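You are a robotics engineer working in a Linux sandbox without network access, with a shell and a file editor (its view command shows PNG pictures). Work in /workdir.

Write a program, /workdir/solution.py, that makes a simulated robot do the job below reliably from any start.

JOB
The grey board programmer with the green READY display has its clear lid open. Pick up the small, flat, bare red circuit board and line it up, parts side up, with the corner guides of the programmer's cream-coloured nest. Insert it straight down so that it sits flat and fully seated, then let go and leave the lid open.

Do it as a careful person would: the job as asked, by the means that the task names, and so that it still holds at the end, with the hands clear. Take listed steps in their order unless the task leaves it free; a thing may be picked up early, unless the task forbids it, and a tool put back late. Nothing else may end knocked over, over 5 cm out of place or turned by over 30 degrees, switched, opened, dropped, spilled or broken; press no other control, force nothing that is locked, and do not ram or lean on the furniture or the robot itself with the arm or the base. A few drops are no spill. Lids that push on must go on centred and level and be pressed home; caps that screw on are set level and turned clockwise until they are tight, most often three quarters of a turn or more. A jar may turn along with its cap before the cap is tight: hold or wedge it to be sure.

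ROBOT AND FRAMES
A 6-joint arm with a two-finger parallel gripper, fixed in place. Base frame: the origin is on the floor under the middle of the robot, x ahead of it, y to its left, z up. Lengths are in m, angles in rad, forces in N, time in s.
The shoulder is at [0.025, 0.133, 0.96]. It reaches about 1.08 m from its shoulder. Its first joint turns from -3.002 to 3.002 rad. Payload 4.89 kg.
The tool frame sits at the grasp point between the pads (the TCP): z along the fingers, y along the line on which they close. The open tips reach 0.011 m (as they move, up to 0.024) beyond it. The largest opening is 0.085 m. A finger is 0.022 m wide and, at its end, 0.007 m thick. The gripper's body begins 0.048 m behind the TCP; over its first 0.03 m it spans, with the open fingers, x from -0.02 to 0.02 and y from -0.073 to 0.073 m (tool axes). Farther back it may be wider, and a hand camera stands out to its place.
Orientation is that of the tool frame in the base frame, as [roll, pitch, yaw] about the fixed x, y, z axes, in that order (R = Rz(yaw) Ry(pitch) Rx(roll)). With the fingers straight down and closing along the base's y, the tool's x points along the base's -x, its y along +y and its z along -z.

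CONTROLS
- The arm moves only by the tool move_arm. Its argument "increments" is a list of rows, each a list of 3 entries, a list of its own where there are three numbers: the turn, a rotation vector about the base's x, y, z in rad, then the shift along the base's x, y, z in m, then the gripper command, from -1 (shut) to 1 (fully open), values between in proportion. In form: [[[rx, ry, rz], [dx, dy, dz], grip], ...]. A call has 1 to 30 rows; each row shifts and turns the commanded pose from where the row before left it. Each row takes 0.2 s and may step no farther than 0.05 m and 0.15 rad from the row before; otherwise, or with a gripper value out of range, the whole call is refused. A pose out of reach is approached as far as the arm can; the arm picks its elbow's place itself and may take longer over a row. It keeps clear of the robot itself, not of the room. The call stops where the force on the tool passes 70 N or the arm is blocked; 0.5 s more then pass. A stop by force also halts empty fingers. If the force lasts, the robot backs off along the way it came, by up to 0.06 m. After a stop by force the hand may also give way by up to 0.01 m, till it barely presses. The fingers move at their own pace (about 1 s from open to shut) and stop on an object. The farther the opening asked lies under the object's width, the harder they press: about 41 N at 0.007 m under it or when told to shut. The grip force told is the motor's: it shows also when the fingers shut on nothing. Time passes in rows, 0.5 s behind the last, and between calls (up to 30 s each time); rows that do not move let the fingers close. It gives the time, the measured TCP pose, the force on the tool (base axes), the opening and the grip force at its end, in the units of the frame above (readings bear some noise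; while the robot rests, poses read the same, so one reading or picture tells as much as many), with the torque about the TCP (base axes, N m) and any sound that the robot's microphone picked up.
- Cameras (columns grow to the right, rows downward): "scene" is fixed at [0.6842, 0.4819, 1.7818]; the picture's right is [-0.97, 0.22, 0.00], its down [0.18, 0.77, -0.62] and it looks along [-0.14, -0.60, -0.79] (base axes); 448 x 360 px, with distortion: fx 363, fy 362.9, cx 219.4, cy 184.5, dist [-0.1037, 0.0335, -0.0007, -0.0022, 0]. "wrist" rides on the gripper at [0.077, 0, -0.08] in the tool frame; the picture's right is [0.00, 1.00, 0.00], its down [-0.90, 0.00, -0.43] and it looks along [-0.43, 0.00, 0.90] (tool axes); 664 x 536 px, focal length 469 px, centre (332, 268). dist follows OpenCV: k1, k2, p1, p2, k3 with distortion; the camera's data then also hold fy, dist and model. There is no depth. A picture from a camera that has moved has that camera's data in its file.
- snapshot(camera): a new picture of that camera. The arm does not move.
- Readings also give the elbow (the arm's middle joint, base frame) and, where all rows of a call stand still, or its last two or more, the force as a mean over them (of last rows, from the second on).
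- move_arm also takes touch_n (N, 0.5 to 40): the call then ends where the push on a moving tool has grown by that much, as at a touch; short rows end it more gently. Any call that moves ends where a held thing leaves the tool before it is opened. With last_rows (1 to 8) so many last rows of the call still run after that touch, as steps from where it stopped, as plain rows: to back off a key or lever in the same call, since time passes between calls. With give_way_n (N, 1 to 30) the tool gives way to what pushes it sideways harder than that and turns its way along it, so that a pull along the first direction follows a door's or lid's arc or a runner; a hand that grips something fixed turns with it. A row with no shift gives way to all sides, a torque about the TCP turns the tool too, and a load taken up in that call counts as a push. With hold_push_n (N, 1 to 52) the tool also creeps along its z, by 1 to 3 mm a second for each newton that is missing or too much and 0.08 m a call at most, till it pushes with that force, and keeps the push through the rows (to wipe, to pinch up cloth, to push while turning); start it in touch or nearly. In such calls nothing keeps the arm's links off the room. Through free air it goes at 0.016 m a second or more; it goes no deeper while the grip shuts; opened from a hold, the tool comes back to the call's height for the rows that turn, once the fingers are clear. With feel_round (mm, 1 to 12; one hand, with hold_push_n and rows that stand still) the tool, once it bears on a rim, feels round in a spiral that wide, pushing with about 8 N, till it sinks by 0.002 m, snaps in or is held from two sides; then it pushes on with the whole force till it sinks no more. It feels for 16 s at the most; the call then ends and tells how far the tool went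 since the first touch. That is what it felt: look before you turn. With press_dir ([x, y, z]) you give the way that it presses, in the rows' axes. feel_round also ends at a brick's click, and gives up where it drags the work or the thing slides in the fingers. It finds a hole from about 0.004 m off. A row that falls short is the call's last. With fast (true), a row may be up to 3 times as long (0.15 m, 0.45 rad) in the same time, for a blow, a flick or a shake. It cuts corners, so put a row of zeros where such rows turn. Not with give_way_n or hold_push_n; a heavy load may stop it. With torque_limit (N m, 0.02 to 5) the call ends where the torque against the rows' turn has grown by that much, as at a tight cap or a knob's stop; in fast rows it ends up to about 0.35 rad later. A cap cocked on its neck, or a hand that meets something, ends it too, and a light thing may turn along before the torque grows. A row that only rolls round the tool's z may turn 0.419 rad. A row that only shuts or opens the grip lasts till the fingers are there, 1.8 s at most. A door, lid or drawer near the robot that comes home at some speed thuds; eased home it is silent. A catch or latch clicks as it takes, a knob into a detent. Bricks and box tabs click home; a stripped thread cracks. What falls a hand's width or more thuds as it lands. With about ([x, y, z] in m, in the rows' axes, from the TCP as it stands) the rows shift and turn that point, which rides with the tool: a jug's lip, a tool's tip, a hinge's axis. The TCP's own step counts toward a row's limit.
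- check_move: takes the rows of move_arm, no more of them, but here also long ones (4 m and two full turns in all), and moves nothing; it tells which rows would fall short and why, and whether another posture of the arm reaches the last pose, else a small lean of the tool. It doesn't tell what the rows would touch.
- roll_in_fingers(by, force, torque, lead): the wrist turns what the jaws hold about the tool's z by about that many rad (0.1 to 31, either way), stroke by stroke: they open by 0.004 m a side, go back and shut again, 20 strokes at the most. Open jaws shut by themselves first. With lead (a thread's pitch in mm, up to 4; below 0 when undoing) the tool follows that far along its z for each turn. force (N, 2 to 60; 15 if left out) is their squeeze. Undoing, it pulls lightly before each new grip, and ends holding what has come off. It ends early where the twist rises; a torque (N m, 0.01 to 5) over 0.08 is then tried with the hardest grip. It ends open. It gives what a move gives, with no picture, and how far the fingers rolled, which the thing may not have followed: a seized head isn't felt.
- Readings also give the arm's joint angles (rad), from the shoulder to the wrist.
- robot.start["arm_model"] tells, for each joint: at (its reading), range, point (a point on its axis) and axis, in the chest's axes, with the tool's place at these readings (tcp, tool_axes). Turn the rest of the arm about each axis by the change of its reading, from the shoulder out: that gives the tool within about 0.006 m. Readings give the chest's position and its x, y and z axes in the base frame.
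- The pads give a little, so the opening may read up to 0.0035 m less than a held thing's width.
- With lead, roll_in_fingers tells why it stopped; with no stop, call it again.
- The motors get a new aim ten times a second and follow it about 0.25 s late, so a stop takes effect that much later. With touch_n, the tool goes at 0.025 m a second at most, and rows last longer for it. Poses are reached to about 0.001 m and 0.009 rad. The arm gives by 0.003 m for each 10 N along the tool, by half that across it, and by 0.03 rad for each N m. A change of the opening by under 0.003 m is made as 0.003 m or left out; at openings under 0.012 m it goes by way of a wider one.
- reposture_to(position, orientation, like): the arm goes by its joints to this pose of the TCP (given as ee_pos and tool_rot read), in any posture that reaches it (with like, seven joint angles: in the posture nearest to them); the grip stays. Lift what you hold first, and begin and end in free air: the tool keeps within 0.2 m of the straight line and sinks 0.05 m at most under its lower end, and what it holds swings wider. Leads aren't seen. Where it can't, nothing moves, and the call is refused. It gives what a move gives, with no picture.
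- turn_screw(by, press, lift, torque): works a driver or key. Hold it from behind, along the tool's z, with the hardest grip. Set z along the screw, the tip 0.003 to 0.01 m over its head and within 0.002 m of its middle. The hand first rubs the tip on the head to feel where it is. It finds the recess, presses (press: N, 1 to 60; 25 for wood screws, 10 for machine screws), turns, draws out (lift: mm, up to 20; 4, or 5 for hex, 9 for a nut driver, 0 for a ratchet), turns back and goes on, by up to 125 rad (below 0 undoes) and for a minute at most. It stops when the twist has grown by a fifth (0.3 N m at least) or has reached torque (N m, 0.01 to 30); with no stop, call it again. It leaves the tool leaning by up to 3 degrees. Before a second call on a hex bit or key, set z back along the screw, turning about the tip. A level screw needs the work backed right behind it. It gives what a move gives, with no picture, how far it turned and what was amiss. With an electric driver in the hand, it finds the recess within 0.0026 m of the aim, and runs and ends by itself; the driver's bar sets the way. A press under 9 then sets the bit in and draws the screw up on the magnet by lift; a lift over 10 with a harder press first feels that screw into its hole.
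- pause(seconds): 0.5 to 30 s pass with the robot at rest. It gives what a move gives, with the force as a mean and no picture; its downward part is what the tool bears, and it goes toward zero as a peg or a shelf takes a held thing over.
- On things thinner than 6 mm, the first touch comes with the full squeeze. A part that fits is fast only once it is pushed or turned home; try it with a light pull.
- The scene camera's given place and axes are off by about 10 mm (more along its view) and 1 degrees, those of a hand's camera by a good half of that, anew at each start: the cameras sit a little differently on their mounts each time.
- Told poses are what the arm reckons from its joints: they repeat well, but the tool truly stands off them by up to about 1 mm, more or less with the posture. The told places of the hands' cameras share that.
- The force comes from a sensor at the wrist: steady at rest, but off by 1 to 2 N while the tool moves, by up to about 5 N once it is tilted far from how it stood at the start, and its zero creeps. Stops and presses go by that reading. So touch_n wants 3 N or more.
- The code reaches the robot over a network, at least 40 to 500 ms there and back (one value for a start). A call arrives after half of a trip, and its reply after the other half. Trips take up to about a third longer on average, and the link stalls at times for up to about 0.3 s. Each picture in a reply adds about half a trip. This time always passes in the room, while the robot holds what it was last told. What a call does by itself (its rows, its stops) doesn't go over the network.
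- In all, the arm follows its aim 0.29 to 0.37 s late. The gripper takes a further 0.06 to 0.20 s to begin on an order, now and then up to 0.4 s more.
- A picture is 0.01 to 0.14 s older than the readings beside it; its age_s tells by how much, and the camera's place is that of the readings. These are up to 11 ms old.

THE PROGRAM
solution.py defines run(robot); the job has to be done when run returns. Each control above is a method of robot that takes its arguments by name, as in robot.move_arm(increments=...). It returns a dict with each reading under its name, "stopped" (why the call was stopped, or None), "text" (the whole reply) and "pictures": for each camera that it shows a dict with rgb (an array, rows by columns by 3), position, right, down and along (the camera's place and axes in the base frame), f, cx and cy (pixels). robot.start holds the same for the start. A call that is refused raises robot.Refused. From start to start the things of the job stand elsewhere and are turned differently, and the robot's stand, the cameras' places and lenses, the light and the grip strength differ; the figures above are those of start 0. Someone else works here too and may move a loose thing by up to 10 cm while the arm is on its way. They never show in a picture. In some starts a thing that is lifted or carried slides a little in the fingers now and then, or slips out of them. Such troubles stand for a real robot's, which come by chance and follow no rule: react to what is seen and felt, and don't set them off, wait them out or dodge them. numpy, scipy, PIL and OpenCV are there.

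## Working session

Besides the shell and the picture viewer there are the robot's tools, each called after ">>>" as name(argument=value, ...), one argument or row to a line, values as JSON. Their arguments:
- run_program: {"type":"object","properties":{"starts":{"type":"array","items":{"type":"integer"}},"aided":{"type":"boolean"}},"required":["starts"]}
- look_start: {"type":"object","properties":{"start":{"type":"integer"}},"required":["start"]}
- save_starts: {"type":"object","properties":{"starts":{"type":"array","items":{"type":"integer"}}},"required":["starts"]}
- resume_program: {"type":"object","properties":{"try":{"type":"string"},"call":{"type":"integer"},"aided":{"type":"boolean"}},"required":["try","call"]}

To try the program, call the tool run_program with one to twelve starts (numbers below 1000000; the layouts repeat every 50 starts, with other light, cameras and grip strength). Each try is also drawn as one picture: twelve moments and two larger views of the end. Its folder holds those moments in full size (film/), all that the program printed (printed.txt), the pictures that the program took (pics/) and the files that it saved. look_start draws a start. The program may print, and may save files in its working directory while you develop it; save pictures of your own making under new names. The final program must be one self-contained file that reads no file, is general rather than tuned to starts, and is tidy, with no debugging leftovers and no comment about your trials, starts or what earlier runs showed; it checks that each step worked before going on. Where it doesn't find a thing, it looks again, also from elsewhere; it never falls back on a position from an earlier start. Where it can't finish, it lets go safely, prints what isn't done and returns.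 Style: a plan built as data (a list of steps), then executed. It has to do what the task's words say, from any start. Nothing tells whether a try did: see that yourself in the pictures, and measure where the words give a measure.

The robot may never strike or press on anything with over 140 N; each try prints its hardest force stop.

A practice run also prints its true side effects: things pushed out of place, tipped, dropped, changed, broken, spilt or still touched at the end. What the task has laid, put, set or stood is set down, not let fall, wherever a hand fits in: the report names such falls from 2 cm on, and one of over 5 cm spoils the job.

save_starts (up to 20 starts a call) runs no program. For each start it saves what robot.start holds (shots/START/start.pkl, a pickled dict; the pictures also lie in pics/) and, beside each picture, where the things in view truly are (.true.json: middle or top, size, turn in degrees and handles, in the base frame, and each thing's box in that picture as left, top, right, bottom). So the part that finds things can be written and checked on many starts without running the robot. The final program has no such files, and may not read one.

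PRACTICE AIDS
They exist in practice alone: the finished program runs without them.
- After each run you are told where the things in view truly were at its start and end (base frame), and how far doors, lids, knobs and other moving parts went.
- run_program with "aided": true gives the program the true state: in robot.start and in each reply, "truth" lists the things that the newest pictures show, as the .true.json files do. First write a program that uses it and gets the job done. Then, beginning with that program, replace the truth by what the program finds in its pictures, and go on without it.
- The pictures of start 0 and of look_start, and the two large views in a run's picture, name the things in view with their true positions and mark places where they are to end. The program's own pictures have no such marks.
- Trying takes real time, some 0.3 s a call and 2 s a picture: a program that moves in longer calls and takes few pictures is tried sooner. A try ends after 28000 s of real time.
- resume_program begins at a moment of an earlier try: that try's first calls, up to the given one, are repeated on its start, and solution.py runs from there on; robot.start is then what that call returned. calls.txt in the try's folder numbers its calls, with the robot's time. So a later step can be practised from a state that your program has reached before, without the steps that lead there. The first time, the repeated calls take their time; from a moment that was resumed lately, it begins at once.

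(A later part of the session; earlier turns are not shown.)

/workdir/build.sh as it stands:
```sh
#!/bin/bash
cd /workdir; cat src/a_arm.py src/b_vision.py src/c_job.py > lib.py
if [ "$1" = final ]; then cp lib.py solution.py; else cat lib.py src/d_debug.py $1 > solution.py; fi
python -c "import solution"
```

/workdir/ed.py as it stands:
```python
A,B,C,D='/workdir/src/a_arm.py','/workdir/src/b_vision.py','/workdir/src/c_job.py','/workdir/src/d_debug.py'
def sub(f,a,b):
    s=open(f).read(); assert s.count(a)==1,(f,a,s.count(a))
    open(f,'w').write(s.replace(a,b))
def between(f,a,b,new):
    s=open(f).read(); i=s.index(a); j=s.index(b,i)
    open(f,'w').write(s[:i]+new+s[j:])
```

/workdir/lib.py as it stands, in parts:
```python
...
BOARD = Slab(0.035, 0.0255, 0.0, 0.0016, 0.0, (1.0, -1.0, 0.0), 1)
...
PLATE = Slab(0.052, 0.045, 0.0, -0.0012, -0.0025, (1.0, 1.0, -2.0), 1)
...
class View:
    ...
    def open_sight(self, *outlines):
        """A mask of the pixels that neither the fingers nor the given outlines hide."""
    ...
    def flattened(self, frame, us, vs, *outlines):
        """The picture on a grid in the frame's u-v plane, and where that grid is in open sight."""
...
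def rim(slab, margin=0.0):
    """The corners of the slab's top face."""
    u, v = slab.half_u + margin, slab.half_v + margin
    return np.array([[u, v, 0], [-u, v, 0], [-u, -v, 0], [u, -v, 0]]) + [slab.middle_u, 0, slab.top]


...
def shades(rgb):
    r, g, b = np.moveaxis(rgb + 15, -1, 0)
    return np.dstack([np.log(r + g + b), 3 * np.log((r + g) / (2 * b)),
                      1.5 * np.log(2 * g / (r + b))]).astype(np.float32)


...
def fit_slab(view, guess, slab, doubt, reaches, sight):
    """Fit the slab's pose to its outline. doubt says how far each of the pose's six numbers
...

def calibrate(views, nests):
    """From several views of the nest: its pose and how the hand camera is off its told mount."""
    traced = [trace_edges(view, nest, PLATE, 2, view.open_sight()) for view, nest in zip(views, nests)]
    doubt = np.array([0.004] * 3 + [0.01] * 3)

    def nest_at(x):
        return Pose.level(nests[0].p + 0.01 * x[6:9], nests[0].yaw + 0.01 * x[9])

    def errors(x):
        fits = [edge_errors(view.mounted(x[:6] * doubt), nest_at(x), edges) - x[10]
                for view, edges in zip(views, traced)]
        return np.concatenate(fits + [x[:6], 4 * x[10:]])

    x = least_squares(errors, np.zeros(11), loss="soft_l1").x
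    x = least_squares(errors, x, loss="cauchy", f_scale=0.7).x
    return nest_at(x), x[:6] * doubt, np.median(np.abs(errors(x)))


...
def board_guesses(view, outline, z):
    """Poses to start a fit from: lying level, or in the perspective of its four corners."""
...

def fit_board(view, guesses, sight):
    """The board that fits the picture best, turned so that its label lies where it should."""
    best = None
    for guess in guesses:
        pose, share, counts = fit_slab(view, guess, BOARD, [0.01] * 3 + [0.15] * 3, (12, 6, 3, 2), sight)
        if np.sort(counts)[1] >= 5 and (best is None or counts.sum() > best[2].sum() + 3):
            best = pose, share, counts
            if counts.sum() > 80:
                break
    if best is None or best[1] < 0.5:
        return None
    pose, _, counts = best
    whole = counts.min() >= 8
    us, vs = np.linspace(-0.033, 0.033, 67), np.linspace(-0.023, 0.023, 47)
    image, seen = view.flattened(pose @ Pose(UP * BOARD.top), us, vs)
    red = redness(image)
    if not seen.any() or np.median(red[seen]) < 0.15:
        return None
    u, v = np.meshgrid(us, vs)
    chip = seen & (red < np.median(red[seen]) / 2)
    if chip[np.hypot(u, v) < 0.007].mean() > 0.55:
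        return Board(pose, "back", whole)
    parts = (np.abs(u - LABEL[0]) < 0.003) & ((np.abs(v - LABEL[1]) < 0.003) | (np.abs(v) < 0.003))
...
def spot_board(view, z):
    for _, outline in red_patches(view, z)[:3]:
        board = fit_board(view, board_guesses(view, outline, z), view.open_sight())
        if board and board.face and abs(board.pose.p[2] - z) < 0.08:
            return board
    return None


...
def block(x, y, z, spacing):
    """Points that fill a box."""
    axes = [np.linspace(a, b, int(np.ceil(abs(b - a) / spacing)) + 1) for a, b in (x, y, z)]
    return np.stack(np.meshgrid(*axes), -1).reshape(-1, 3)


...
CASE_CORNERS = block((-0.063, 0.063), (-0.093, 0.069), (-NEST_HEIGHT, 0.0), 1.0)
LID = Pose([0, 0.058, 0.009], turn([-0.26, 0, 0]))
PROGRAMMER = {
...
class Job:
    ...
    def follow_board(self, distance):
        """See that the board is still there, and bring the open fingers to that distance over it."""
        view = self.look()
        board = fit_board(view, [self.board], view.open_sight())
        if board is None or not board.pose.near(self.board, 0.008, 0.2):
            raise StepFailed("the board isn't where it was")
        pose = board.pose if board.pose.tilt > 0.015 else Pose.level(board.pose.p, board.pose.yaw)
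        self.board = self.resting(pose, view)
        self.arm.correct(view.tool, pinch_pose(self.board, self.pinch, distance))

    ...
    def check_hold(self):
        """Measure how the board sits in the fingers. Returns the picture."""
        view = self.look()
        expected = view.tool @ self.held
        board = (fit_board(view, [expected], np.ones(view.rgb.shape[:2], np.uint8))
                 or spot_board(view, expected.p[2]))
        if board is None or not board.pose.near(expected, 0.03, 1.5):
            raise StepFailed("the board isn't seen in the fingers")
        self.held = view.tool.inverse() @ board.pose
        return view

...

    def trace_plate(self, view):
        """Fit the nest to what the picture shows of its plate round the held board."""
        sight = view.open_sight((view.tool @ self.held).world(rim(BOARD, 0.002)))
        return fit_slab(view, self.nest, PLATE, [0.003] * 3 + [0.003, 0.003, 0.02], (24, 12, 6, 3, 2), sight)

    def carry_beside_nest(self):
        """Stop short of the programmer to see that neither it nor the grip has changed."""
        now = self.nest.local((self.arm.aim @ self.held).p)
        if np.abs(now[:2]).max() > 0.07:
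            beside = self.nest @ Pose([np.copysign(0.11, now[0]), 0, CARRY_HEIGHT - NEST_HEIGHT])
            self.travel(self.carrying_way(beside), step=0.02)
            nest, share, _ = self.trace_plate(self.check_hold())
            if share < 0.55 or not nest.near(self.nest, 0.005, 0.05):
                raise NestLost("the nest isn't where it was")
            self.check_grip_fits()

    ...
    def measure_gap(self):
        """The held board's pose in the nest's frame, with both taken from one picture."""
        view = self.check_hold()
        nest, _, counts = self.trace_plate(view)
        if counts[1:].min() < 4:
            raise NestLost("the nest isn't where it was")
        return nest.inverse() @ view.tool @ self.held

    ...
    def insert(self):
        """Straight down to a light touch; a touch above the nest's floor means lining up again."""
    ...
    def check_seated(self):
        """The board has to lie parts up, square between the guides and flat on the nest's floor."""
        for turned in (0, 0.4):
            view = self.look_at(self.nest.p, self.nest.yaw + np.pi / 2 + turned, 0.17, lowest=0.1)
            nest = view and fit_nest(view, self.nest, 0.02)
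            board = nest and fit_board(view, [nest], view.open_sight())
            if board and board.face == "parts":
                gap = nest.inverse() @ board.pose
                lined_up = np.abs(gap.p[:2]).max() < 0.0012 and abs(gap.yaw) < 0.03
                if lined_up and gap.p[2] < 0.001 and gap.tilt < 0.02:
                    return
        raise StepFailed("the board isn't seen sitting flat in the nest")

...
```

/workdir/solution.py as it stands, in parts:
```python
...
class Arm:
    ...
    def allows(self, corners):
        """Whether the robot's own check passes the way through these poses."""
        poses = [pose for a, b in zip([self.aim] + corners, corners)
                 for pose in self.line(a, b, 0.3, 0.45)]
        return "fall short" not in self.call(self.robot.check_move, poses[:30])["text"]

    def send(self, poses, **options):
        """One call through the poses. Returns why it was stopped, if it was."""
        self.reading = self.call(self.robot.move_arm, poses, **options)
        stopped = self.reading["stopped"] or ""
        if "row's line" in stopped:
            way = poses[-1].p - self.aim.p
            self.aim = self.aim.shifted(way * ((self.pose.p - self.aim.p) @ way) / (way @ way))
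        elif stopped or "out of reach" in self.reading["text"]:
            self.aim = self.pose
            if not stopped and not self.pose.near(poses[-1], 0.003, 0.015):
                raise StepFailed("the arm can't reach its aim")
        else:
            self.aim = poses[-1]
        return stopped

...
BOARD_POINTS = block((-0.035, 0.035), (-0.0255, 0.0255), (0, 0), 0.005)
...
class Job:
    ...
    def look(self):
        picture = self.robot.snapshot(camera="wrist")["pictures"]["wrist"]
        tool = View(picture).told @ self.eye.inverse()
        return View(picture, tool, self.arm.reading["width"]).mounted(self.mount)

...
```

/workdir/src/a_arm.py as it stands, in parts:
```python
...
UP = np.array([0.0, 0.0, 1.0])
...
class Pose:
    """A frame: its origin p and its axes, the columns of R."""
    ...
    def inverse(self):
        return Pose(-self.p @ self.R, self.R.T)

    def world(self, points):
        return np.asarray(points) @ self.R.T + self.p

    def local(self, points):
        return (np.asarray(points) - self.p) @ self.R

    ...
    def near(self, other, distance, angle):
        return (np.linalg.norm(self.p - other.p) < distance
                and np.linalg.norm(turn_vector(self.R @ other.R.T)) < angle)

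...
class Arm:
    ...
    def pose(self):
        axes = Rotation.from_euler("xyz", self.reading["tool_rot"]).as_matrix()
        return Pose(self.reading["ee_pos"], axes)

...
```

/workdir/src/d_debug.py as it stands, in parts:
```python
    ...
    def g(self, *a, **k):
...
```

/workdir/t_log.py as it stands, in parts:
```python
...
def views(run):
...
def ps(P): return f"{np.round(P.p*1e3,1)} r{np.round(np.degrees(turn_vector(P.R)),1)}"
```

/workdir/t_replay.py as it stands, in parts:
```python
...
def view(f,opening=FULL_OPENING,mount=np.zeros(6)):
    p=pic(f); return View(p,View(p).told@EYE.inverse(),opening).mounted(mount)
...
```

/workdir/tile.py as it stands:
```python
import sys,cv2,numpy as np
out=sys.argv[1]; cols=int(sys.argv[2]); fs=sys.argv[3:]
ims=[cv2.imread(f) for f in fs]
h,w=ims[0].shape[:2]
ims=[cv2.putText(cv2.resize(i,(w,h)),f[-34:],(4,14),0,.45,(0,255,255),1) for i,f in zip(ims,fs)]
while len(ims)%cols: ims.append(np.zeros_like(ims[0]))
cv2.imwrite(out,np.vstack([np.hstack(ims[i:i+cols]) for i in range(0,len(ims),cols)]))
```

```bash
cd /workdir && cp -r src src_v1 && cat > /tmp/e2.py <<'EOF'
import sys; sys.path.insert(0,'/workdir')
from ed import *
sub(B,'''def calibrate(views, nests):
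''','''def plate_in_place(view, nest, *outlines):
    """Whether the picture shows cream just inside the plate's outline and grey just outside."""
    grid = np.arange(-0.06, 0.06, 0.001)
    image, seen = view.flattened(nest, grid, grid, *outlines)
    u, v = np.meshgrid(grid, grid)
    beyond = np.maximum(np.abs(u) - PLATE.half_u, np.abs(v) - PLATE.half_v)
    inside, outside = (shades(image)[seen & (np.abs(beyond - way * 0.0045) < 0.0015), 1] for way in (-1, 1))
    return min(len(inside), len(outside)) > 20 and np.median(inside) - np.median(outside) > 0.5


def calibrate(views, nests):
''')
sub(B,'''def fit_board(view, guesses, sight):
    """The board that fits the picture best, turned so that its label lies where it should."""
    best = None
''','''def fit_board(view, guesses, *outlines, held=False):
    """The board that fits the picture best, turned so that its label lies where it should.
    The outlines are those of things that may hide a part of it."""
    sight = np.ones(view.rgb.shape[:2], np.uint8) if held else view.open_sight(*outlines)
    best = None
''')
sub(B,'view.flattened(pose @ Pose(UP * BOARD.top), us, vs)','view.flattened(pose @ Pose(UP * BOARD.top), us, vs, *outlines)')
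sub(B,'fit_board(view, board_guesses(view, outline, z), view.open_sight())','fit_board(view, board_guesses(view, outline, z))')
sub(C,'''        board = fit_board(view, [self.board], view.open_sight())
''','''        below_case = self.board.p[2] < self.nest.p[2] - 0.02
        board = fit_board(view, [self.board], *([self.nest.world(CASE_TOP)] if below_case else []))
''')
sub(C,'''        board = (fit_board(view, [expected], np.ones(view.rgb.shape[:2], np.uint8))
                 or spot_board(view, expected.p[2]))
''','''        board = fit_board(view, [expected], held=True) or spot_board(view, expected.p[2])
''')
sub(C,'fit_board(view, [nest], view.open_sight())','fit_board(view, [nest])')
sub(C,'''LID = Pose(''','''CASE_TOP = block((-0.063, 0.063), (-0.093, 0.069), (-0.003, -0.003), 1.0)
LID = Pose(''')
between(C,'    def trace_plate(self, view):','    def carry_beside_nest','''    def held_outline(self, view):
        return (view.tool @ self.held).world(rim(BOARD, 0.002))

''')
sub(C,'''            nest, share, _ = self.trace_plate(self.check_hold())
            if share < 0.55 or not nest.near(self.nest, 0.005, 0.05):
''','''            view = self.check_hold()
            if not plate_in_place(view, self.nest, self.held_outline(view)):
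''')
sub(C,'''        nest, _, counts = self.trace_plate(view)
''','''        nest, _, counts = fit_slab(view, self.nest, PLATE, [0.003] * 5 + [0.02], (24, 12, 6, 3, 2),
                                   view.open_sight(self.held_outline(view)))
''')
EOF
python /tmp/e2.py && cat src/a_arm.py src/b_vision.py src/c_job.py > lib.py && cat t_log.py && cat > t_beside.py <<'EOF'
from t_log import *
import lib
vals=[]; n=0
def contrast(view,nest,*o):
    grid = np.arange(-0.06, 0.06, 0.001)
    image, seen = view.flattened(nest, grid, grid, *o)
    u, v = np.meshgrid(grid, grid)
    beyond = np.maximum(np.abs(u) - PLATE.half_u, np.abs(v) - PLATE.half_v)
    i, o = (shades(image)[seen & (np.abs(beyond - way * 0.0045) < 0.0015), 1] for way in (-1, 1))
    return (np.median(i)-np.median(o) if min(len(i),len(o))>20 else -9), min(len(i),len(o))
import glob,os
for run in sorted(glob.glob('runs/0[12]*')):
    if not os.path.exists(run+'/views.pkl'): continue
    for d in views(run):
        if d['held'] is None or d['nest'] is None: continue
        v=d['make'](); g=d['nest'].inverse()@v.tool@d['held']
        if abs(abs(g.p[0])-0.11)<0.004 and abs(g.p[1])<0.004 and abs(g.p[2]-0.007)<0.004 and abs(g.yaw)<0.1:
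            o=(v.tool@d['held']).world(rim(BOARD,0.002))
            c=[contrast(v,d['nest']@Pose([s,0,0]),o)[0] for s in (0,0.002,-0.002,0.008,-0.008,0.02,-0.02,0.05,-0.05)]
            vals.append(c+[contrast(v,d['nest'],o)[1],g.p[0]*1e3])
            if c[0]<0.8: print(run,np.round(c,2))
V=np.array(vals); print(len(V)); print(np.round(V.min(0),2)); print(np.round(np.median(V,0),2)); print(np.round(V.max(0),2))
EOF
python t_beside.py
```

```text
import pickle,glob,sys
import lib
from lib import *
np.set_printoptions(suppress=True,linewidth=200,precision=1)
def views(run):
    D=pickle.load(open(run+'/views.pkl','rb')); fs=sorted(glob.glob(run+'/pics/*wrist.png'))[1:]
    log=open(run+'/log.txt').read().split('\n')
    for i,(d,f) in enumerate(zip(D,fs)):
        def make(d=d,f=f):
            R=d['told'][1]
            v=View(dict(rgb=cv2.imread(f)[:,:,::-1],right=R[:,0],down=R[:,1],along=R[:,2],position=d['told'][0],f=d['focal'][0],fy=d['focal'][1],cx=d['centre'][0]+.5,cy=d['centre'][1]+.5,dist=d['dist']),Pose(*d['tool']),d['opening'])
            return v.mounted(d['mount'])
        P=lambda k: d[k] and Pose(*d[k])
        yield dict(i=i,f=f,make=make,nest=P('nest'),held=P('held'),board=P('board'),next=log[d['line']+1] if d['line']+1<len(log) else '',t=d['t'])
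def ps(P): return f"{np.round(P.p*1e3,1)} r{np.round(np.degrees(turn_vector(P.R)),1)}"
48
[   1.     1.     0.9   -0.1   -0.1   -9.    -0.    -9.    -0.   137.  -113. ]
[   1.1    1.1    1.1    0.3    0.    -0.1    0.    -9.     0.   192.5 -110.1]
[   1.2    1.2    1.2    0.9    0.1   -0.     0.1    0.2    0.1  256.  -106.2]
```

```bash
cd /workdir && cat > t_follow.py <<'EOF'
from t_log import *
import glob,os
n=0; same=0
for run in sorted(glob.glob('runs/01[4-9]*')+glob.glob('runs/02*')):
    if not os.path.exists(run+'/views.pkl'): continue
    for d in views(run):
        if 'follow_board' not in d['next']: continue
        B,N=d['board'],d['nest']
        if np.abs(N.local(B.p)[:2]).max()>0.17: continue
        v=d['make'](); n+=1
        old=fit_board(v,[B]); below=B.p[2]<N.p[2]-0.02
        new=fit_board(v,[B],*([N.world(CASE_TOP)] if below else []))
        ok=[b is not None and b.pose.near(B,0.008,0.2) for b in (old,new)]
        if ok[0] and ok[1] and old.pose.near(new.pose,0.0007,0.03): same+=1; continue
        print(run[5:],d['i'],ok,np.round(N.local(B.p)*1e3),'| old',old and ps(B.inverse()@old.pose),'| new',new and ps(B.inverse()@new.pose))
print(n,same)
EOF
python t_follow.py 2>&1 | cut -c1-200 | tail -40
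```

```text
014_start5 12 [np.True_, np.True_] [-73.   9. -21.] | old [ 3.9 -1.9  0.8] r[ 0.3  0.2 -0. ] | new [ 3.9 -1.8  3.2] r[-0.2 -1.7  0.1]
014_start5 17 [False, False] [-102. -150.  -42.] | old None | new None
014_start5 40 [np.True_, np.True_] [-73.   2. -20.] | old [ 3.8 -1.5 -0. ] r[ 0.1 -0.2  0. ] | new [ 3.6 -1.4  2.7] r[ 1.3 -1.6  0.1]
014_start9 20 [np.True_, False] [-73. -10. -21.] | old [ 4.4 -1.5  0.9] r[-0.6 -0.  -0.1] | new None
017_start7 27 [False, False] [ -23. -164.  -42.] | old None | new None
018_start74 14 [False, False] [ -99. -150.  -42.] | old None | new None
019_start127 18 [np.False_, np.True_] [-107.  -47.  -42.] | old [ 1.  -0.1  1.3] r[   0.2    0.5 -180. ] | new [ 1.  -0.1  1.3] r[ 0.3 -0.2 -0. ]
019_start72 25 [np.False_, np.True_] [-98. -36. -42.] | old [-0.3 -0.5  1.3] r[ -0.6   0.5 180. ] | new [-0.3 -0.5  1.3] r[-0.4 -0.4 -0. ]
021_start100 19 [np.True_, np.True_] [-105.  -38.  -42.] | old [-1.6 -0.1  0.1] r[ 0.1 -0.7 -0. ] | new [-0.7 -0.2  1. ] r[-0.6 -0.6 -0.1]
021_start100 20 [np.False_, np.True_] [-106.  -38.  -42.] | old [1.  0.2 1. ] r[ -0.3   0.9 180. ] | new [1.1 0.2 1. ] r[-0.6 -0.1 -0. ]
021_start100 69 [False, False] [-122.  -66.  -39.] | old None | new None
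021_start102 33 [np.False_, np.True_] [-98.  -2. -42.] | old [-0.  -0.5  0.9] r[  -0.1    0.2 -180. ] | new [ 0.  -0.5  0.9] r[0.2 0.1 0. ]
021_start105 33 [np.False_, np.True_] [-97.   1. -42.] | old [-0.  -0.3  0.5] r[  -0.    -1.8 -179.9] | new [ 0.  -0.3  0.5] r[-1.1  0.   0. ]
021_start108 14 [np.False_, np.True_] [-98.  -2. -42.] | old [-0.3 -1.   1.4] r[ -0.2   0.8 179.9] | new [-0.3 -1.   1.4] r[-0.5 -0.2 -0.1]
021_start112 30 [np.True_, np.True_] [-101.  -39.  -42.] | old [-1.3 -0.4 -0.4] r[-0.2 -1.8  0. ] | new [-0.4 -0.4  0.2] r[-0.8 -0.1 -0.1]
021_start112 31 [np.False_, np.True_] [-102.  -40.  -41.] | old [-0.2 -0.1 -0.5] r[  2.2   0.5 180. ] | new [-0.1 -0.1 -0.5] r[-0.3  1.5 -0. ]
215 199
```

```bash
cd /workdir && python - <<'EOF'
from ed import *
sub(C,'below_case = self.board.p[2] < self.nest.p[2] - 0.02','below_case = self.board.world(BOARD_POINTS)[:, 2].max() < self.nest.p[2] - 0.015')
EOF
./build.sh final && sed -i 's/below=B.p\[2\]<N.p\[2\]-0.02/below=B.world(BOARD_POINTS)[:,2].max()<N.p[2]-0.015/' t_follow.py && python t_follow.py | cut -c1-70; awk 'length>110{print FILENAME": "FNR": "length}' solution.py; diff final_v1.py solution.py
```

```text
014_start5 17 [False, False] [-102. -150.  -42.] | old None | new None
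017_start7 27 [False, False] [ -23. -164.  -42.] | old None | new None
018_start74 14 [False, False] [ -99. -150.  -42.] | old None | new Non
019_start127 18 [np.False_, np.True_] [-107.  -47.  -42.] | old [ 1.  
019_start72 25 [np.False_, np.True_] [-98. -36. -42.] | old [-0.3 -0.5
021_start100 19 [np.True_, np.True_] [-105.  -38.  -42.] | old [-1.6 -
021_start100 20 [np.False_, np.True_] [-106.  -38.  -42.] | old [1.  0
021_start100 69 [False, False] [-122.  -66.  -39.] | old None | new No
021_start102 33 [np.False_, np.True_] [-98.  -2. -42.] | old [-0.  -0.
021_start105 33 [np.False_, np.True_] [-97.   1. -42.] | old [-0.  -0.
021_start108 14 [np.False_, np.True_] [-98.  -2. -42.] | old [-0.3 -1.
021_start112 30 [np.True_, np.True_] [-101.  -39.  -42.] | old [-1.3 -
021_start112 31 [np.False_, np.True_] [-102.  -40.  -41.] | old [-0.2 
215 202
484a485,494
> def plate_in_place(view, nest, *outlines):
>     """Whether the picture shows cream just inside the plate's outline and grey just outside."""
>     grid = np.arange(-0.06, 0.06, 0.001)
>     image, seen = view.flattened(nest, grid, grid, *outlines)
>     u, v = np.meshgrid(grid, grid)
>     beyond = np.maximum(np.abs(u) - PLATE.half_u, np.abs(v) - PLATE.half_v)
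>     inside, outside = (shades(image)[seen & (np.abs(beyond - way * 0.0045) < 0.0015), 1] for way in (-1, 1))
>     return min(len(inside), len(outside)) > 20 and np.median(inside) - np.median(outside) > 0.5
> 
> 
534,535c544,547
< def fit_board(view, guesses, sight):
<     """The board that fits the picture best, turned so that its label lies where it should."""
---
> def fit_board(view, guesses, *outlines, held=False):
>     """The board that fits the picture best, turned so that its label lies where it should.
>     The outlines are those of things that may hide a part of it."""
>     sight = np.ones(view.rgb.shape[:2], np.uint8) if held else view.open_sight(*outlines)
548c560
<     image, seen = view.flattened(pose @ Pose(UP * BOARD.top), us, vs)
---
>     image, seen = view.flattened(pose @ Pose(UP * BOARD.top), us, vs, *outlines)
571c583
<         board = fit_board(view, board_guesses(view, outline, z), view.open_sight())
---
>         board = fit_board(view, board_guesses(view, outline, z))
626a639
> CASE_TOP = block((-0.063, 0.063), (-0.093, 0.069), (-0.003, -0.003), 1.0)
931c944,945
<         board = fit_board(view, [self.board], view.open_sight())
---
>         below_case = self.board.world(BOARD_POINTS)[:, 2].max() < self.nest.p[2] - 0.015
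>         board = fit_board(view, [self.board], *([self.nest.world(CASE_TOP)] if below_case else []))
968,969c982
<         board = (fit_board(view, [expected], np.ones(view.rgb.shape[:2], np.uint8))
<                  or spot_board(view, expected.p[2]))
---
>         board = fit_board(view, [expected], held=True) or spot_board(view, expected.p[2])
1057,1060c1070,1071
<     def trace_plate(self, view):
<         """Fit the nest to what the picture shows of its plate round the held board."""
<         sight = view.open_sight((view.tool @ self.held).world(rim(BOARD, 0.002)))
<         return fit_slab(view, self.nest, PLATE, [0.003] * 3 + [0.003, 0.003, 0.02], (24, 12, 6, 3, 2), sight)
---
>     def held_outline(self, view):
>         return (view.tool @ self.held).world(rim(BOARD, 0.002))
1068,1069c1079,1080
<             nest, share, _ = self.trace_plate(self.check_hold())
<             if share < 0.55 or not nest.near(self.nest, 0.005, 0.05):
---
>             view = self.check_hold()
>             if not plate_in_place(view, self.nest, self.held_outline(view)):
1079c1090,1091
<         nest, _, counts = self.trace_plate(view)
---
>         nest, _, counts = fit_slab(view, self.nest, PLATE, [0.003] * 5 + [0.02], (24, 12, 6, 3, 2),
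>                                    view.open_sight(self.held_outline(view)))
1126c1138
<             board = nest and fit_board(view, [nest], view.open_sight())
---
>             board = nest and fit_board(view, [nest])
```

>>> run_program(
  starts=[40,41,42,43,44,45,46,47,48,49],
)

```text
start 40: the program ran to its end; ended at 150 s after 110 calls; force stops 0; side effects: none; picture: runs/030_start40/film.png
truly, at the start (base frame, m): circuit board middle [0.861, 0.109, 0.906], turned 119.0 degrees; programmer's nest top [0.797, -0.2, 0.942], turned -90.0 degrees; display lens middle [0.78, 0.02, 0.904], turned -90.0 degrees
truly, at the end (base frame, m): circuit board middle [0.797, -0.2, 0.945], turned -90.0 degrees; programmer's nest top [0.797, -0.2, 0.942], turned -90.0 degrees; display lens middle [0.78, 0.02, 0.904], turned -90.0 degrees
truly, parts that move: programmer lid turns from 0 (shut) to 105 (open) degrees: 105 at the start, 105 to 105 on the way, 105 at the end; hand pump plunger slides from 0 (shut) to 35 (open) mm: -0 at the start, -0 to -0 on the way, -0 at the end; red vent tap turns from 0 (shut) to 90 (open) degrees: 90 at the start, 90 to 90 on the way, 90 at the end; flash button slides from 0 (shut) to 2 (open) mm: -0 at the start, -0 to -0 on the way, -0 at the end; ribbed union nut turns from 0 (shut) to 360 (open) degrees: -0 at the start, -0 to -0 on the way, -0 at the end; meter power button slides from 0 (shut) to 1 (open) mm: -0 at the start, -0 to -0 on the way, -0 at the end; board test button slides from 0 (shut) to 0 (open) mm: -0 at the start, -0 to -0 on the way, -0 at the end
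carry the board to the programmer: stopped in row 8: the held thing left the tool
carry the board to the programmer: stopped in row 5: the held thing left the tool
The board is seated in the nest and the hand is clear.

start 41: the program ran to its end; ended at 204 s after 154 calls; force stops 0; side effects: none; picture: runs/030_start41/film.png
truly, at the start (base frame, m): circuit board middle [0.693, 0.079, 0.906], turned -137.0 degrees; programmer's nest top [0.747, -0.25, 0.942], turned -90.0 degrees
truly, at the end (base frame, m): circuit board middle [0.747, -0.25, 0.945], turned -90.0 degrees; programmer's nest top [0.747, -0.25, 0.942], turned -90.0 degrees
truly, parts that move: programmer lid turns from 0 (shut) to 105 (open) degrees: 105 at the start, 105 to 105 on the way, 105 at the end; flash button slides from 0 (shut) to 2 (open) mm: -0 at the start, -0 to -0 on the way, -0 at the end; hand pump plunger slides from 0 (shut) to 35 (open) mm: -0 at the start, -0 to -0 on the way, -0 at the end; red vent tap turns from 0 (shut) to 90 (open) degrees: 90 at the start, 90 to 90 on the way, 90 at the end; ribbed union nut turns from 0 (shut) to 360 (open) degrees: -0 at the start, -0 to -0 on the way, -0 at the end; board test button slides from 0 (shut) to 0 (open) mm: -0 at the start, -0 to -0 on the way, -0 at the end; grey union nut turns from 0 (shut) to 360 (open) degrees: 0 at the start, 0 to 0 on the way, 0 at the end
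pinch the board: the board isn't where it was
carry the board to the programmer: stopped in row 6: the held thing left the tool
carry the board to the programmer: stopped in row 9: the held thing left the tool
check the grip: this grip doesn't fit the nest, so the board is laid down for a new one
The board is seated in the nest and the hand is clear.

start 42: the program ran to its end; ended at 74 s after 68 calls; force stops 0; side effects: none; picture: runs/030_start42/film.png
truly, at the start (base frame, m): circuit board middle [0.79, 0.011, 0.906], turned 112.0 degrees; programmer's nest top [0.797, -0.3, 0.942], turned -90.0 degrees; display lens middle [0.78, -0.08, 0.904], turned -90.0 degrees; probe lead plug middle [0.82, 0.171, 0.905], turned 76.0 degrees
truly, at the end (base frame, m): circuit board middle [0.797, -0.3, 0.945], turned -90.0 degrees; programmer's nest top [0.797, -0.3, 0.942], turned -90.0 degrees; display lens middle [0.78, -0.08, 0.904], turned -90.0 degrees
truly, parts that move: programmer lid turns from 0 (shut) to 105 (open) degrees: 105 at the start, 105 to 105 on the way, 105 at the end; hand pump plunger slides from 0 (shut) to 35 (open) mm: -0 at the start, -0 to -0 on the way, -0 at the end; red vent tap turns from 0 (shut) to 90 (open) degrees: 90 at the start, 90 to 90 on the way, 90 at the end; flash button slides from 0 (shut) to 2 (open) mm: -0 at the start, -0 to -0 on the way, -0 at the end; meter power button slides from 0 (shut) to 1 (open) mm: -0 at the start, -0 to -0 on the way, -0 at the end; ribbed union nut turns from 0 (shut) to 360 (open) degrees: -0 at the start, -0 to -0 on the way, -0 at the end; board test button slides from 0 (shut) to 0 (open) mm: -0 at the start, -0 to -0 on the way, -0 at the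 end
The board is seated in the nest and the hand is clear.

start 43: the program ran to its end; ended at 125 s after 111 calls; force stops 0; side effects: none; picture: runs/030_start43/film.png
truly, at the start (base frame, m): circuit board middle [0.935, -0.012, 0.906], turned -57.0 degrees; programmer's nest top [0.847, -0.25, 0.942], turned -90.0 degrees
truly, at the end (base frame, m): circuit board middle [0.847, -0.25, 0.945], turned -90.0 degrees; programmer's nest top [0.847, -0.25, 0.942], turned -90.0 degrees
truly, parts that move: programmer lid turns from 0 (shut) to 105 (open) degrees: 105 at the start, 105 to 105 on the way, 105 at the end; hand pump plunger slides from 0 (shut) to 35 (open) mm: -0 at the start, -0 to -0 on the way, -0 at the end; red vent tap turns from 0 (shut) to 90 (open) degrees: 90 at the start, 90 to 90 on the way, 90 at the end; flash button slides from 0 (shut) to 2 (open) mm: -0 at the start, -0 to -0 on the way, -0 at the end; ribbed union nut turns from 0 (shut) to 360 (open) degrees: -0 at the start, -0 to -0 on the way, -0 at the end; board test button slides from 0 (shut) to 0 (open) mm: -0 at the start, -0 to -0 on the way, -0 at the end
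check the grip: this grip doesn't fit the nest, so the board is laid down for a new one
carry it over the nest: stopped in row 10: the held thing left the tool
The board is seated in the nest and the hand is clear.

start 44: the program ran to its end; ended at 98 s after 68 calls; force stops 0; side effects: none; picture: runs/030_start44/film.png
truly, at the start (base frame, m): circuit board middle [0.707, 0.118, 0.906], turned 42.0 degrees; programmer's nest top [0.747, -0.25, 0.942], turned -90.0 degrees; display lens middle [0.73, -0.03, 0.904], turned -90.0 degrees
truly, at the end (base frame, m): circuit board middle [0.747, -0.25, 0.945], turned -90.0 degrees; programmer's nest top [0.747, -0.25, 0.942], turned -90.0 degrees; display lens middle [0.73, -0.03, 0.904], turned -90.0 degrees
truly, parts that move: programmer lid turns from 0 (shut) to 105 (open) degrees: 105 at the start, 105 to 105 on the way, 105 at the end; flash button slides from 0 (shut) to 2 (open) mm: -0 at the start, -0 to -0 on the way, -0 at the end; hand pump plunger slides from 0 (shut) to 35 (open) mm: -0 at the start, -0 to -0 on the way, -0 at the end; red vent tap turns from 0 (shut) to 90 (open) degrees: 90 at the start, 90 to 90 on the way, 90 at the end; meter power button slides from 0 (shut) to 1 (open) mm: -0 at the start, -0 to -0 on the way, -0 at the end; ribbed union nut turns from 0 (shut) to 360 (open) degrees: -0 at the start, -0 to -0 on the way, -0 at the end; board test button slides from 0 (shut) to 0 (open) mm: -0 at the start, -0 to -0 on the way, -0 at the end
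The board is seated in the nest and the hand is clear.

start 45: the program ran to its end; ended at 1608 s after 607 calls; force stops 0; side effects: none; picture: runs/030_start45/film.png
truly, at the start (base frame, m): circuit board middle [1.057, 0.163, 0.906], turned 137.0 degrees; programmer's nest top [0.747, -0.2, 0.942], turned -90.0 degrees; flash button middle [0.677, -0.243, 0.943], slid to -0.0 (shut 0.0, open 0.002); hand pump plunger middle [0.766, -0.36, 1.022], slid to -0.0 (shut 0.0, open 0.035); red vent tap middle [0.722, -0.442, 0.953], turned to 90.0 degrees (shut 0.0, open 90.0)
truly, at the end (base frame, m): circuit board middle [1.121, 0.161, 0.906], turned 121.0 degrees; board test button middle [1.136, 0.137, 0.911], slid to -0.0 (shut 0.0, open 0.0); grey printed turbine body middle [1.101, 0.078, 0.921], turned -90.0 degrees; ribbed union nut middle [0.97, 0.194, 0.922], turned to -0.0 degrees (shut 0.0, open 360.0); pressure sensor plug middle [0.975, 0.215, 0.905], turned 146.0 degrees; machined brass turbine body middle [0.926, 0.182, 0.921], turned 0.0 degrees; black sensor lead middle [0.939, 0.25, 0.91]; four-core sensor lead middle [0.918, 0.105, 0.908]; white pressure sensor middle [0.903, 0.151, 0.922], turned 0.0 degrees; white temperature probe middle [0.953, 0.29, 0.914], turned -2.0 degrees; grey union nut middle [0.981, 0.33, 0.918], turned to 0.0 degrees (shut 0.0, open 360.0); brass pressure sensor middle [0.92, 0.302, 0.915], turned -2.0 degrees; grey sensor manifold middle [0.939, 0.327, 0.918], turned -2.0 degrees; four-pin plug middle [0.867, 0.102, 0.905], turned 20.0 degrees; cutting mat middle [0.948, 0.398, 0.901], turned -90.0 degrees; board programmer cord middle [1.275, -0.122, 0.907]
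truly, parts that move: flash button slides from 0 (shut) to 2 (open) mm: -0 at the start, -0 to -0 on the way, -0 at the end; hand pump plunger slides from 0 (shut) to 35 (open) mm: -0 at the start, -0 to -0 on the way, -0 at the end; red vent tap turns from 0 (shut) to 90 (open) degrees: 90 at the start, 90 to 90 on the way, 90 at the end; programmer lid turns from 0 (shut) to 105 (open) degrees: 105 at the start, 105 to 105 on the way, 105 at the end; ribbed union nut turns from 0 (shut) to 360 (open) degrees: -0 at the start, -0 to -0 on the way, -0 at the end; grey union nut turns from 0 (shut) to 360 (open) degrees: 0 at the start, 0 to 0 on the way, 0 at the end; board test button slides from 0 (shut) to 0 (open) mm: -0 at the start, -0 to -0 on the way, -0 at the end
pinch the board: a finger came down on something
pinch the board: the board isn't where it was
pinch the board: a finger came down on something
pinch the board: a finger came down on something
pinch the board: a finger came down on something
pinch the board: a finger came down on something
pinch the board: a finger came down on something
pinch the board: a finger came down on something
pinch the board: a finger came down on something
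pinch the board: a finger came down on something
pinch the board: a finger came down on something
pinch the board: a finger came down on something
pinch the board: a finger came down on something
pinch the board: a finger came down on something
pinch the board: a finger came down on something
pinch the board: a finger came down on something
pinch the board: a finger came down on something
pinch the board: a finger came down on something
pinch the board: a finger came down on something
pinch the board: a finger came down on something
pinch the board: a finger came down on something
pinch the board: a finger came down on something
pinch the board: a finger came down on something
pinch the board: a finger came down on something
pinch the board: a finger came down on something
pinch the board: a finger came down on something
pinch the board: a finger came down on something
pinch the board: a finger came down on something
pinch the board: a finger came down on something
pinch the board: a finger came down on something
pinch the board: a finger came down on something
pinch the board: a finger came down on something
pinch the board: a finger came down on something
pinch the board: a finger came down on something
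pinch the board: a finger came down on something
pinch the board: a finger came down on something
pinch the board: a finger came down on something
pinch the board: a finger came down on something
pinch the board: a finger came down on something
pinch the board: a finger came down on something
pinch the board: a finger came down on something
Not done: pinch the board, check the grip, carry the board to the programmer, carry it over the nest, line it up with the guides, insert it, let go, check that it is seated, withdraw the hand

start 46: the program ran to its end; ended at 83 s after 69 calls; force stops 0; side effects: none; picture: runs/030_start46/film.png
truly, at the start (base frame, m): circuit board middle [0.902, 0.004, 0.906], turned -92.0 degrees; programmer's nest top [0.797, -0.2, 0.942], turned -90.0 degrees; flash button middle [0.727, -0.243, 0.943], slid to -0.0 (shut 0.0, open 0.002); hand pump plunger middle [0.816, -0.36, 1.022], slid to -0.0 (shut 0.0, open 0.035); board programmer middle [0.785, -0.2, 0.927], turned -90.0 degrees; red vent tap middle [0.772, -0.442, 0.953], turned to 90.0 degrees (shut 0.0, open 90.0); programmer lid middle [0.87, -0.2, 1.008], turned to 105.0 degrees (shut 0.0, open 105.0); air proof tester middle [0.78, -0.4, 0.942], turned -90.0 degrees
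truly, at the end (base frame, m): circuit board middle [0.797, -0.2, 0.945], turned -90.0 degrees; programmer's nest top [0.797, -0.2, 0.942], turned -90.0 degrees; flash button middle [0.727, -0.243, 0.943], slid to -0.0 (shut 0.0, open 0.002); hand pump plunger middle [0.816, -0.36, 1.022], slid to -0.0 (shut 0.0, open 0.035); board programmer middle [0.785, -0.2, 0.927], turned -90.0 degrees; red vent tap middle [0.772, -0.442, 0.953], turned to 90.0 degrees (shut 0.0, open 90.0); programmer lid middle [0.87, -0.2, 1.008], turned to 105.0 degrees (shut 0.0, open 105.0); air proof tester middle [0.78, -0.4, 0.942], turned -90.0 degrees
truly, parts that move: flash button slides from 0 (shut) to 2 (open) mm: -0 at the start, -0 to -0 on the way, -0 at the end; hand pump plunger slides from 0 (shut) to 35 (open) mm: -0 at the start, -0 to -0 on the way, -0 at the end; red vent tap turns from 0 (shut) to 90 (open) degrees: 90 at the start, 90 to 90 on the way, 90 at the end; programmer lid turns from 0 (shut) to 105 (open) degrees: 105 at the start, 105 to 105 on the way, 105 at the end; ribbed union nut turns from 0 (shut) to 360 (open) degrees: -0 at the start, -0 to -0 on the way, -0 at the end; board test button slides from 0 (shut) to 0 (open) mm: -0 at the start, -0 to -0 on the way, -0 at the end
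The board is seated in the nest and the hand is clear.

start 47: the program ran to its end; ended at 127 s after 101 calls; force stops 0; side effects: none; picture: runs/030_start47/film.png
truly, at the start (base frame, m): circuit board middle [0.813, -0.024, 0.906], turned -3.0 degrees; programmer's nest top [0.747, -0.25, 0.942], turned -90.0 degrees; probe lead plug middle [0.77, 0.221, 0.905], turned 76.0 degrees; display lens middle [0.73, -0.03, 0.904], turned -90.0 degrees; white probe lead middle [0.795, 0.235, 0.905]
truly, at the end (base frame, m): circuit board middle [0.747, -0.25, 0.945], turned -90.0 degrees; programmer's nest top [0.747, -0.25, 0.942], turned -90.0 degrees; probe lead plug middle [0.77, 0.221, 0.905], turned 76.0 degrees; display lens middle [0.73, -0.03, 0.904], turned -90.0 degrees; white probe lead middle [0.795, 0.235, 0.905]
truly, parts that move: back nuts drawer slides from 0 (shut) to 105 (open) mm: 0 at the start, 0 to 0 on the way, 0 at the end; spacers drawer slides from 0 (shut) to 105 (open) mm: 0 at the start, 0 to 0 on the way, 0 at the end; spare drawer slides from 0 (shut) to 105 (open) mm: 0 at the start, 0 to 0 on the way, 0 at the end; olives drawer slides from 0 (shut) to 105 (open) mm: 0 at the start, 0 to 0 on the way, 0 at the end; rotors drawer slides from 0 (shut) to 105 (open) mm: 0 at the start, 0 to 0 on the way, 0 at the end; filters drawer slides from 0 (shut) to 105 (open) mm: 0 at the start, 0 to 0 on the way, 0 at the end; brass union nut turns from 0 (shut) to 360 (open) degrees: 0 at the start, 0 to 0 on the way, 0 at the end; seals drawer slides from 0 (shut) to 105 (open) mm: 0 at the start, 0 to 0 on the way, 0 at the end
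carry the board to the programmer: stopped in row 9: the held thing left the tool
The board is seated in the nest and the hand is clear.

start 48: the program ran to its end; ended at 131 s after 98 calls; force stops 0; side effects: none; picture: runs/030_start48/film.png
truly, at the start (base frame, m): circuit board middle [0.901, -0.031, 0.906], turned 92.0 degrees; programmer's nest top [0.847, -0.3, 0.942], turned -90.0 degrees
truly, at the end (base frame, m): circuit board middle [0.847, -0.3, 0.945], turned -90.0 degrees; programmer's nest top [0.847, -0.3, 0.942], turned -90.0 degrees
truly, parts that move: programmer lid turns from 0 (shut) to 105 (open) degrees: 105 at the start, 105 to 105 on the way, 105 at the end; hand pump plunger slides from 0 (shut) to 35 (open) mm: -0 at the start, -0 to -0 on the way, -0 at the end; red vent tap turns from 0 (shut) to 90 (open) degrees: 90 at the start, 90 to 90 on the way, 90 at the end; flash button slides from 0 (shut) to 2 (open) mm: -0 at the start, -0 to -0 on the way, -0 at the end; ribbed union nut turns from 0 (shut) to 360 (open) degrees: -0 at the start, -0 to -0 on the way, -0 at the end; board test button slides from 0 (shut) to 0 (open) mm: -0 at the start, -0 to -0 on the way, -0 at the end
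pinch the board: the board isn't where it was
carry the board to the programmer: stopped in row 9: the held thing left the tool
The board is seated in the nest and the hand is clear.

start 49: the program ran to its end; ended at 72 s after 65 calls; force stops 0; side effects: none; picture: runs/030_start49/film.png
truly, at the start (base frame, m): circuit board middle [0.891, -0.045, 0.906], turned -57.0 degrees; programmer's nest top [0.797, -0.25, 0.942], turned -90.0 degrees
truly, at the end (base frame, m): circuit board middle [0.797, -0.25, 0.945], turned -90.0 degrees; programmer's nest top [0.797, -0.25, 0.942], turned -90.0 degrees
truly, parts that move: programmer lid turns from 0 (shut) to 105 (open) degrees: 105 at the start, 105 to 105 on the way, 105 at the end; flash button slides from 0 (shut) to 2 (open) mm: -0 at the start, -0 to -0 on the way, -0 at the end; hand pump plunger slides from 0 (shut) to 35 (open) mm: -0 at the start, -0 to -0 on the way, -0 at the end; red vent tap turns from 0 (shut) to 90 (open) degrees: 90 at the start, 90 to 90 on the way, 90 at the end; ribbed union nut turns from 0 (shut) to 360 (open) degrees: -0 at the start, -0 to -0 on the way, -0 at the end; board test button slides from 0 (shut) to 0 (open) mm: -0 at the start, -0 to -0 on the way, -0 at the end
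The board is seated in the nest and the hand is clear.
```

View /workdir/runs/030_start45/film.png

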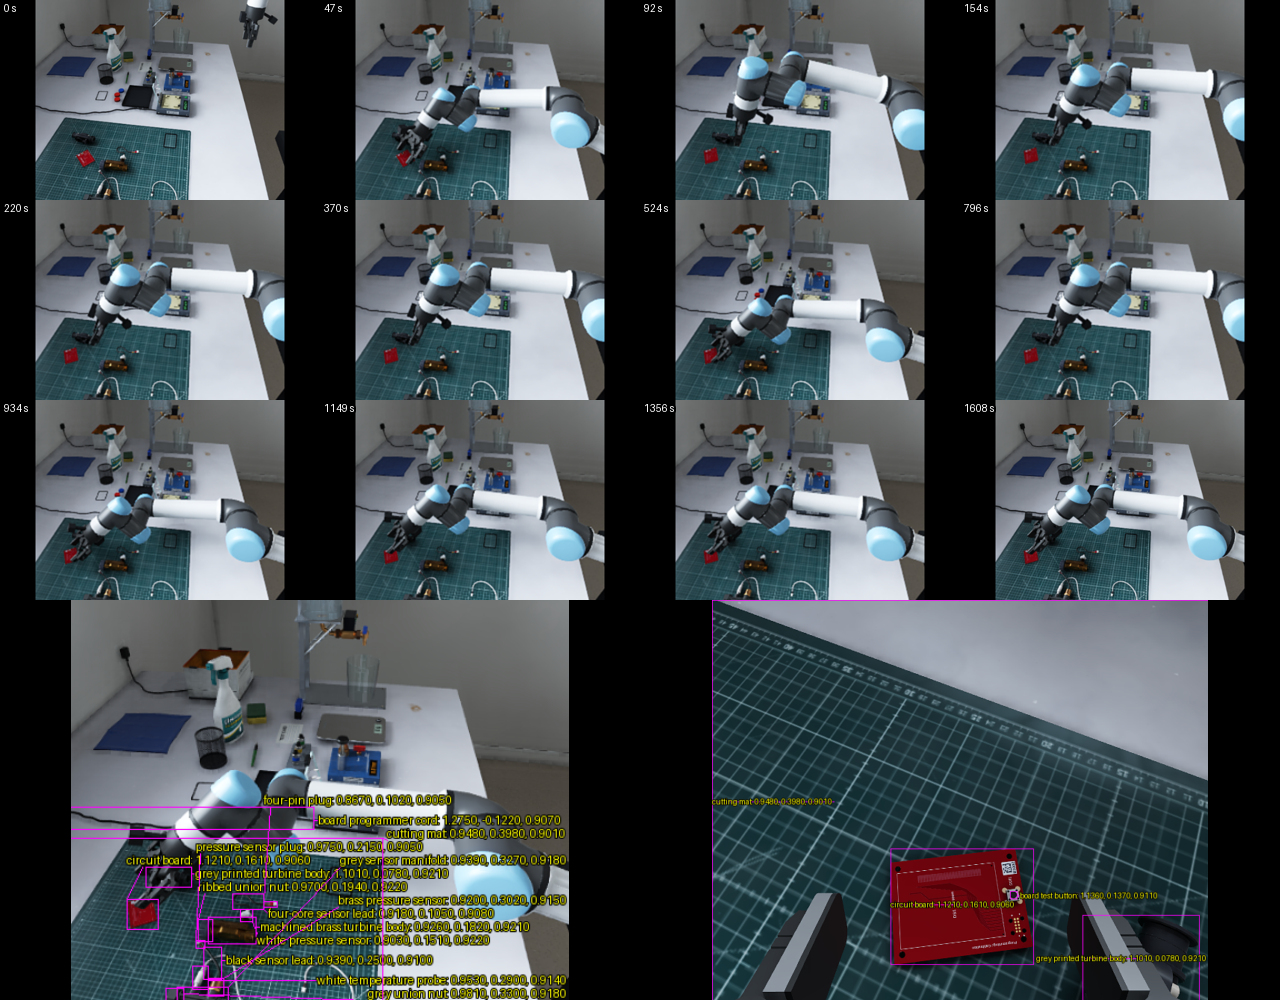

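```bash
cd /workdir && cp solution.py final_v2.py; rm -rf src_v1; cp -r src src_v2; ls runs/030_start45/pics/*.png | xargs -n1 basename | head -40 | tr '\n' ' '; echo; sed -n '20,90p' runs/030_start45/calls.txt | tr '\n' ';' | sed 's/ s / /g; s/move_arm/m/g; s/snapshot/s/g; s/check_move/c/g'
```

```text
000_scene.png 000_wrist.png 003_wrist.png 007_wrist.png 010_wrist.png 014_wrist.png 018_wrist.png 024_wrist.png 029_wrist.png 032_wrist.png 037_wrist.png 043_wrist.png 047_wrist.png 056_wrist.png 061_wrist.png 065_wrist.png 071_wrist.png 076_wrist.png 079_wrist.png 088_wrist.png 097_wrist.png 100_wrist.png 109_wrist.png 113_wrist.png 117_wrist.png 125_wrist.png 130_wrist.png 134_wrist.png 142_wrist.png 147_wrist.png 150_wrist.png 158_wrist.png 163_wrist.png 166_wrist.png 174_wrist.png 181_wrist.png 184_wrist.png 192_wrist.png 196_wrist.png 199_wrist.png 
20 21.0 m;21 21.1 s;22 21.4 c;23 22.5 m;24 24.2 m;25 24.3 s;26 24.7 c;27 27.6 m;28 27.7 s;29 27.9 c;30 29.3 m;31 30.2 m;32 30.3 s;33 35.8 c;34 41.3 m;35 42.4 m;36 42.5 s;37 43.5 m;38 46.7 m;39 46.7 s;40 47.8 m;41 50.9 m;42 52.9 m;43 53.1 c;44 54.2 m;45 59.8 m;46 59.8 s;47 65.8 c;48 68.1 m;49 69.0 m;50 69.1 s;51 70.2 m;52 73.3 m;53 73.4 s;54 75.4 m;55 75.5 c;56 76.5 m;57 78.8 m;58 78.9 s;59 92.3 c;60 98.4 m;61 98.5 s;62 99.6 m;63 102.7 m;64 102.8 s;65 103.8 m;66 106.5 m;67 108.4 m;68 108.6 c;69 109.5 m;70 115.2 m;71 115.3 s;72 127.8 c;73 133.9 m;74 134.9 pause;75 135.9 m;76 136.8 m;77 136.9 s;78 137.9 m;79 141.0 m;80 141.1 s;81 142.1 m;82 144.7 m;83 146.6 m;84 146.8 c;85 147.7 m;86 153.7 m;87 153.7 s;88 163.4 c;89 169.2 m;90 169.3 s;xargs: basename: terminated by signal 13
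```

```bash
cd /workdir && printf '\nMOST_SETBACKS = 4\n' > src/e_few.py && ./build.sh src/e_few.py && python tile.py /tmp/t.png 3 runs/030_start45/pics/{037,043,047,056,061,065,071,076,079}_wrist.png && python -c "
import cv2; a=cv2.imread('/tmp/t.png'); cv2.imwrite('/tmp/t.png',cv2.resize(a,None,fx=.7,fy=.7,interpolation=cv2.INTER_AREA))"
```

```text
(no output)
```

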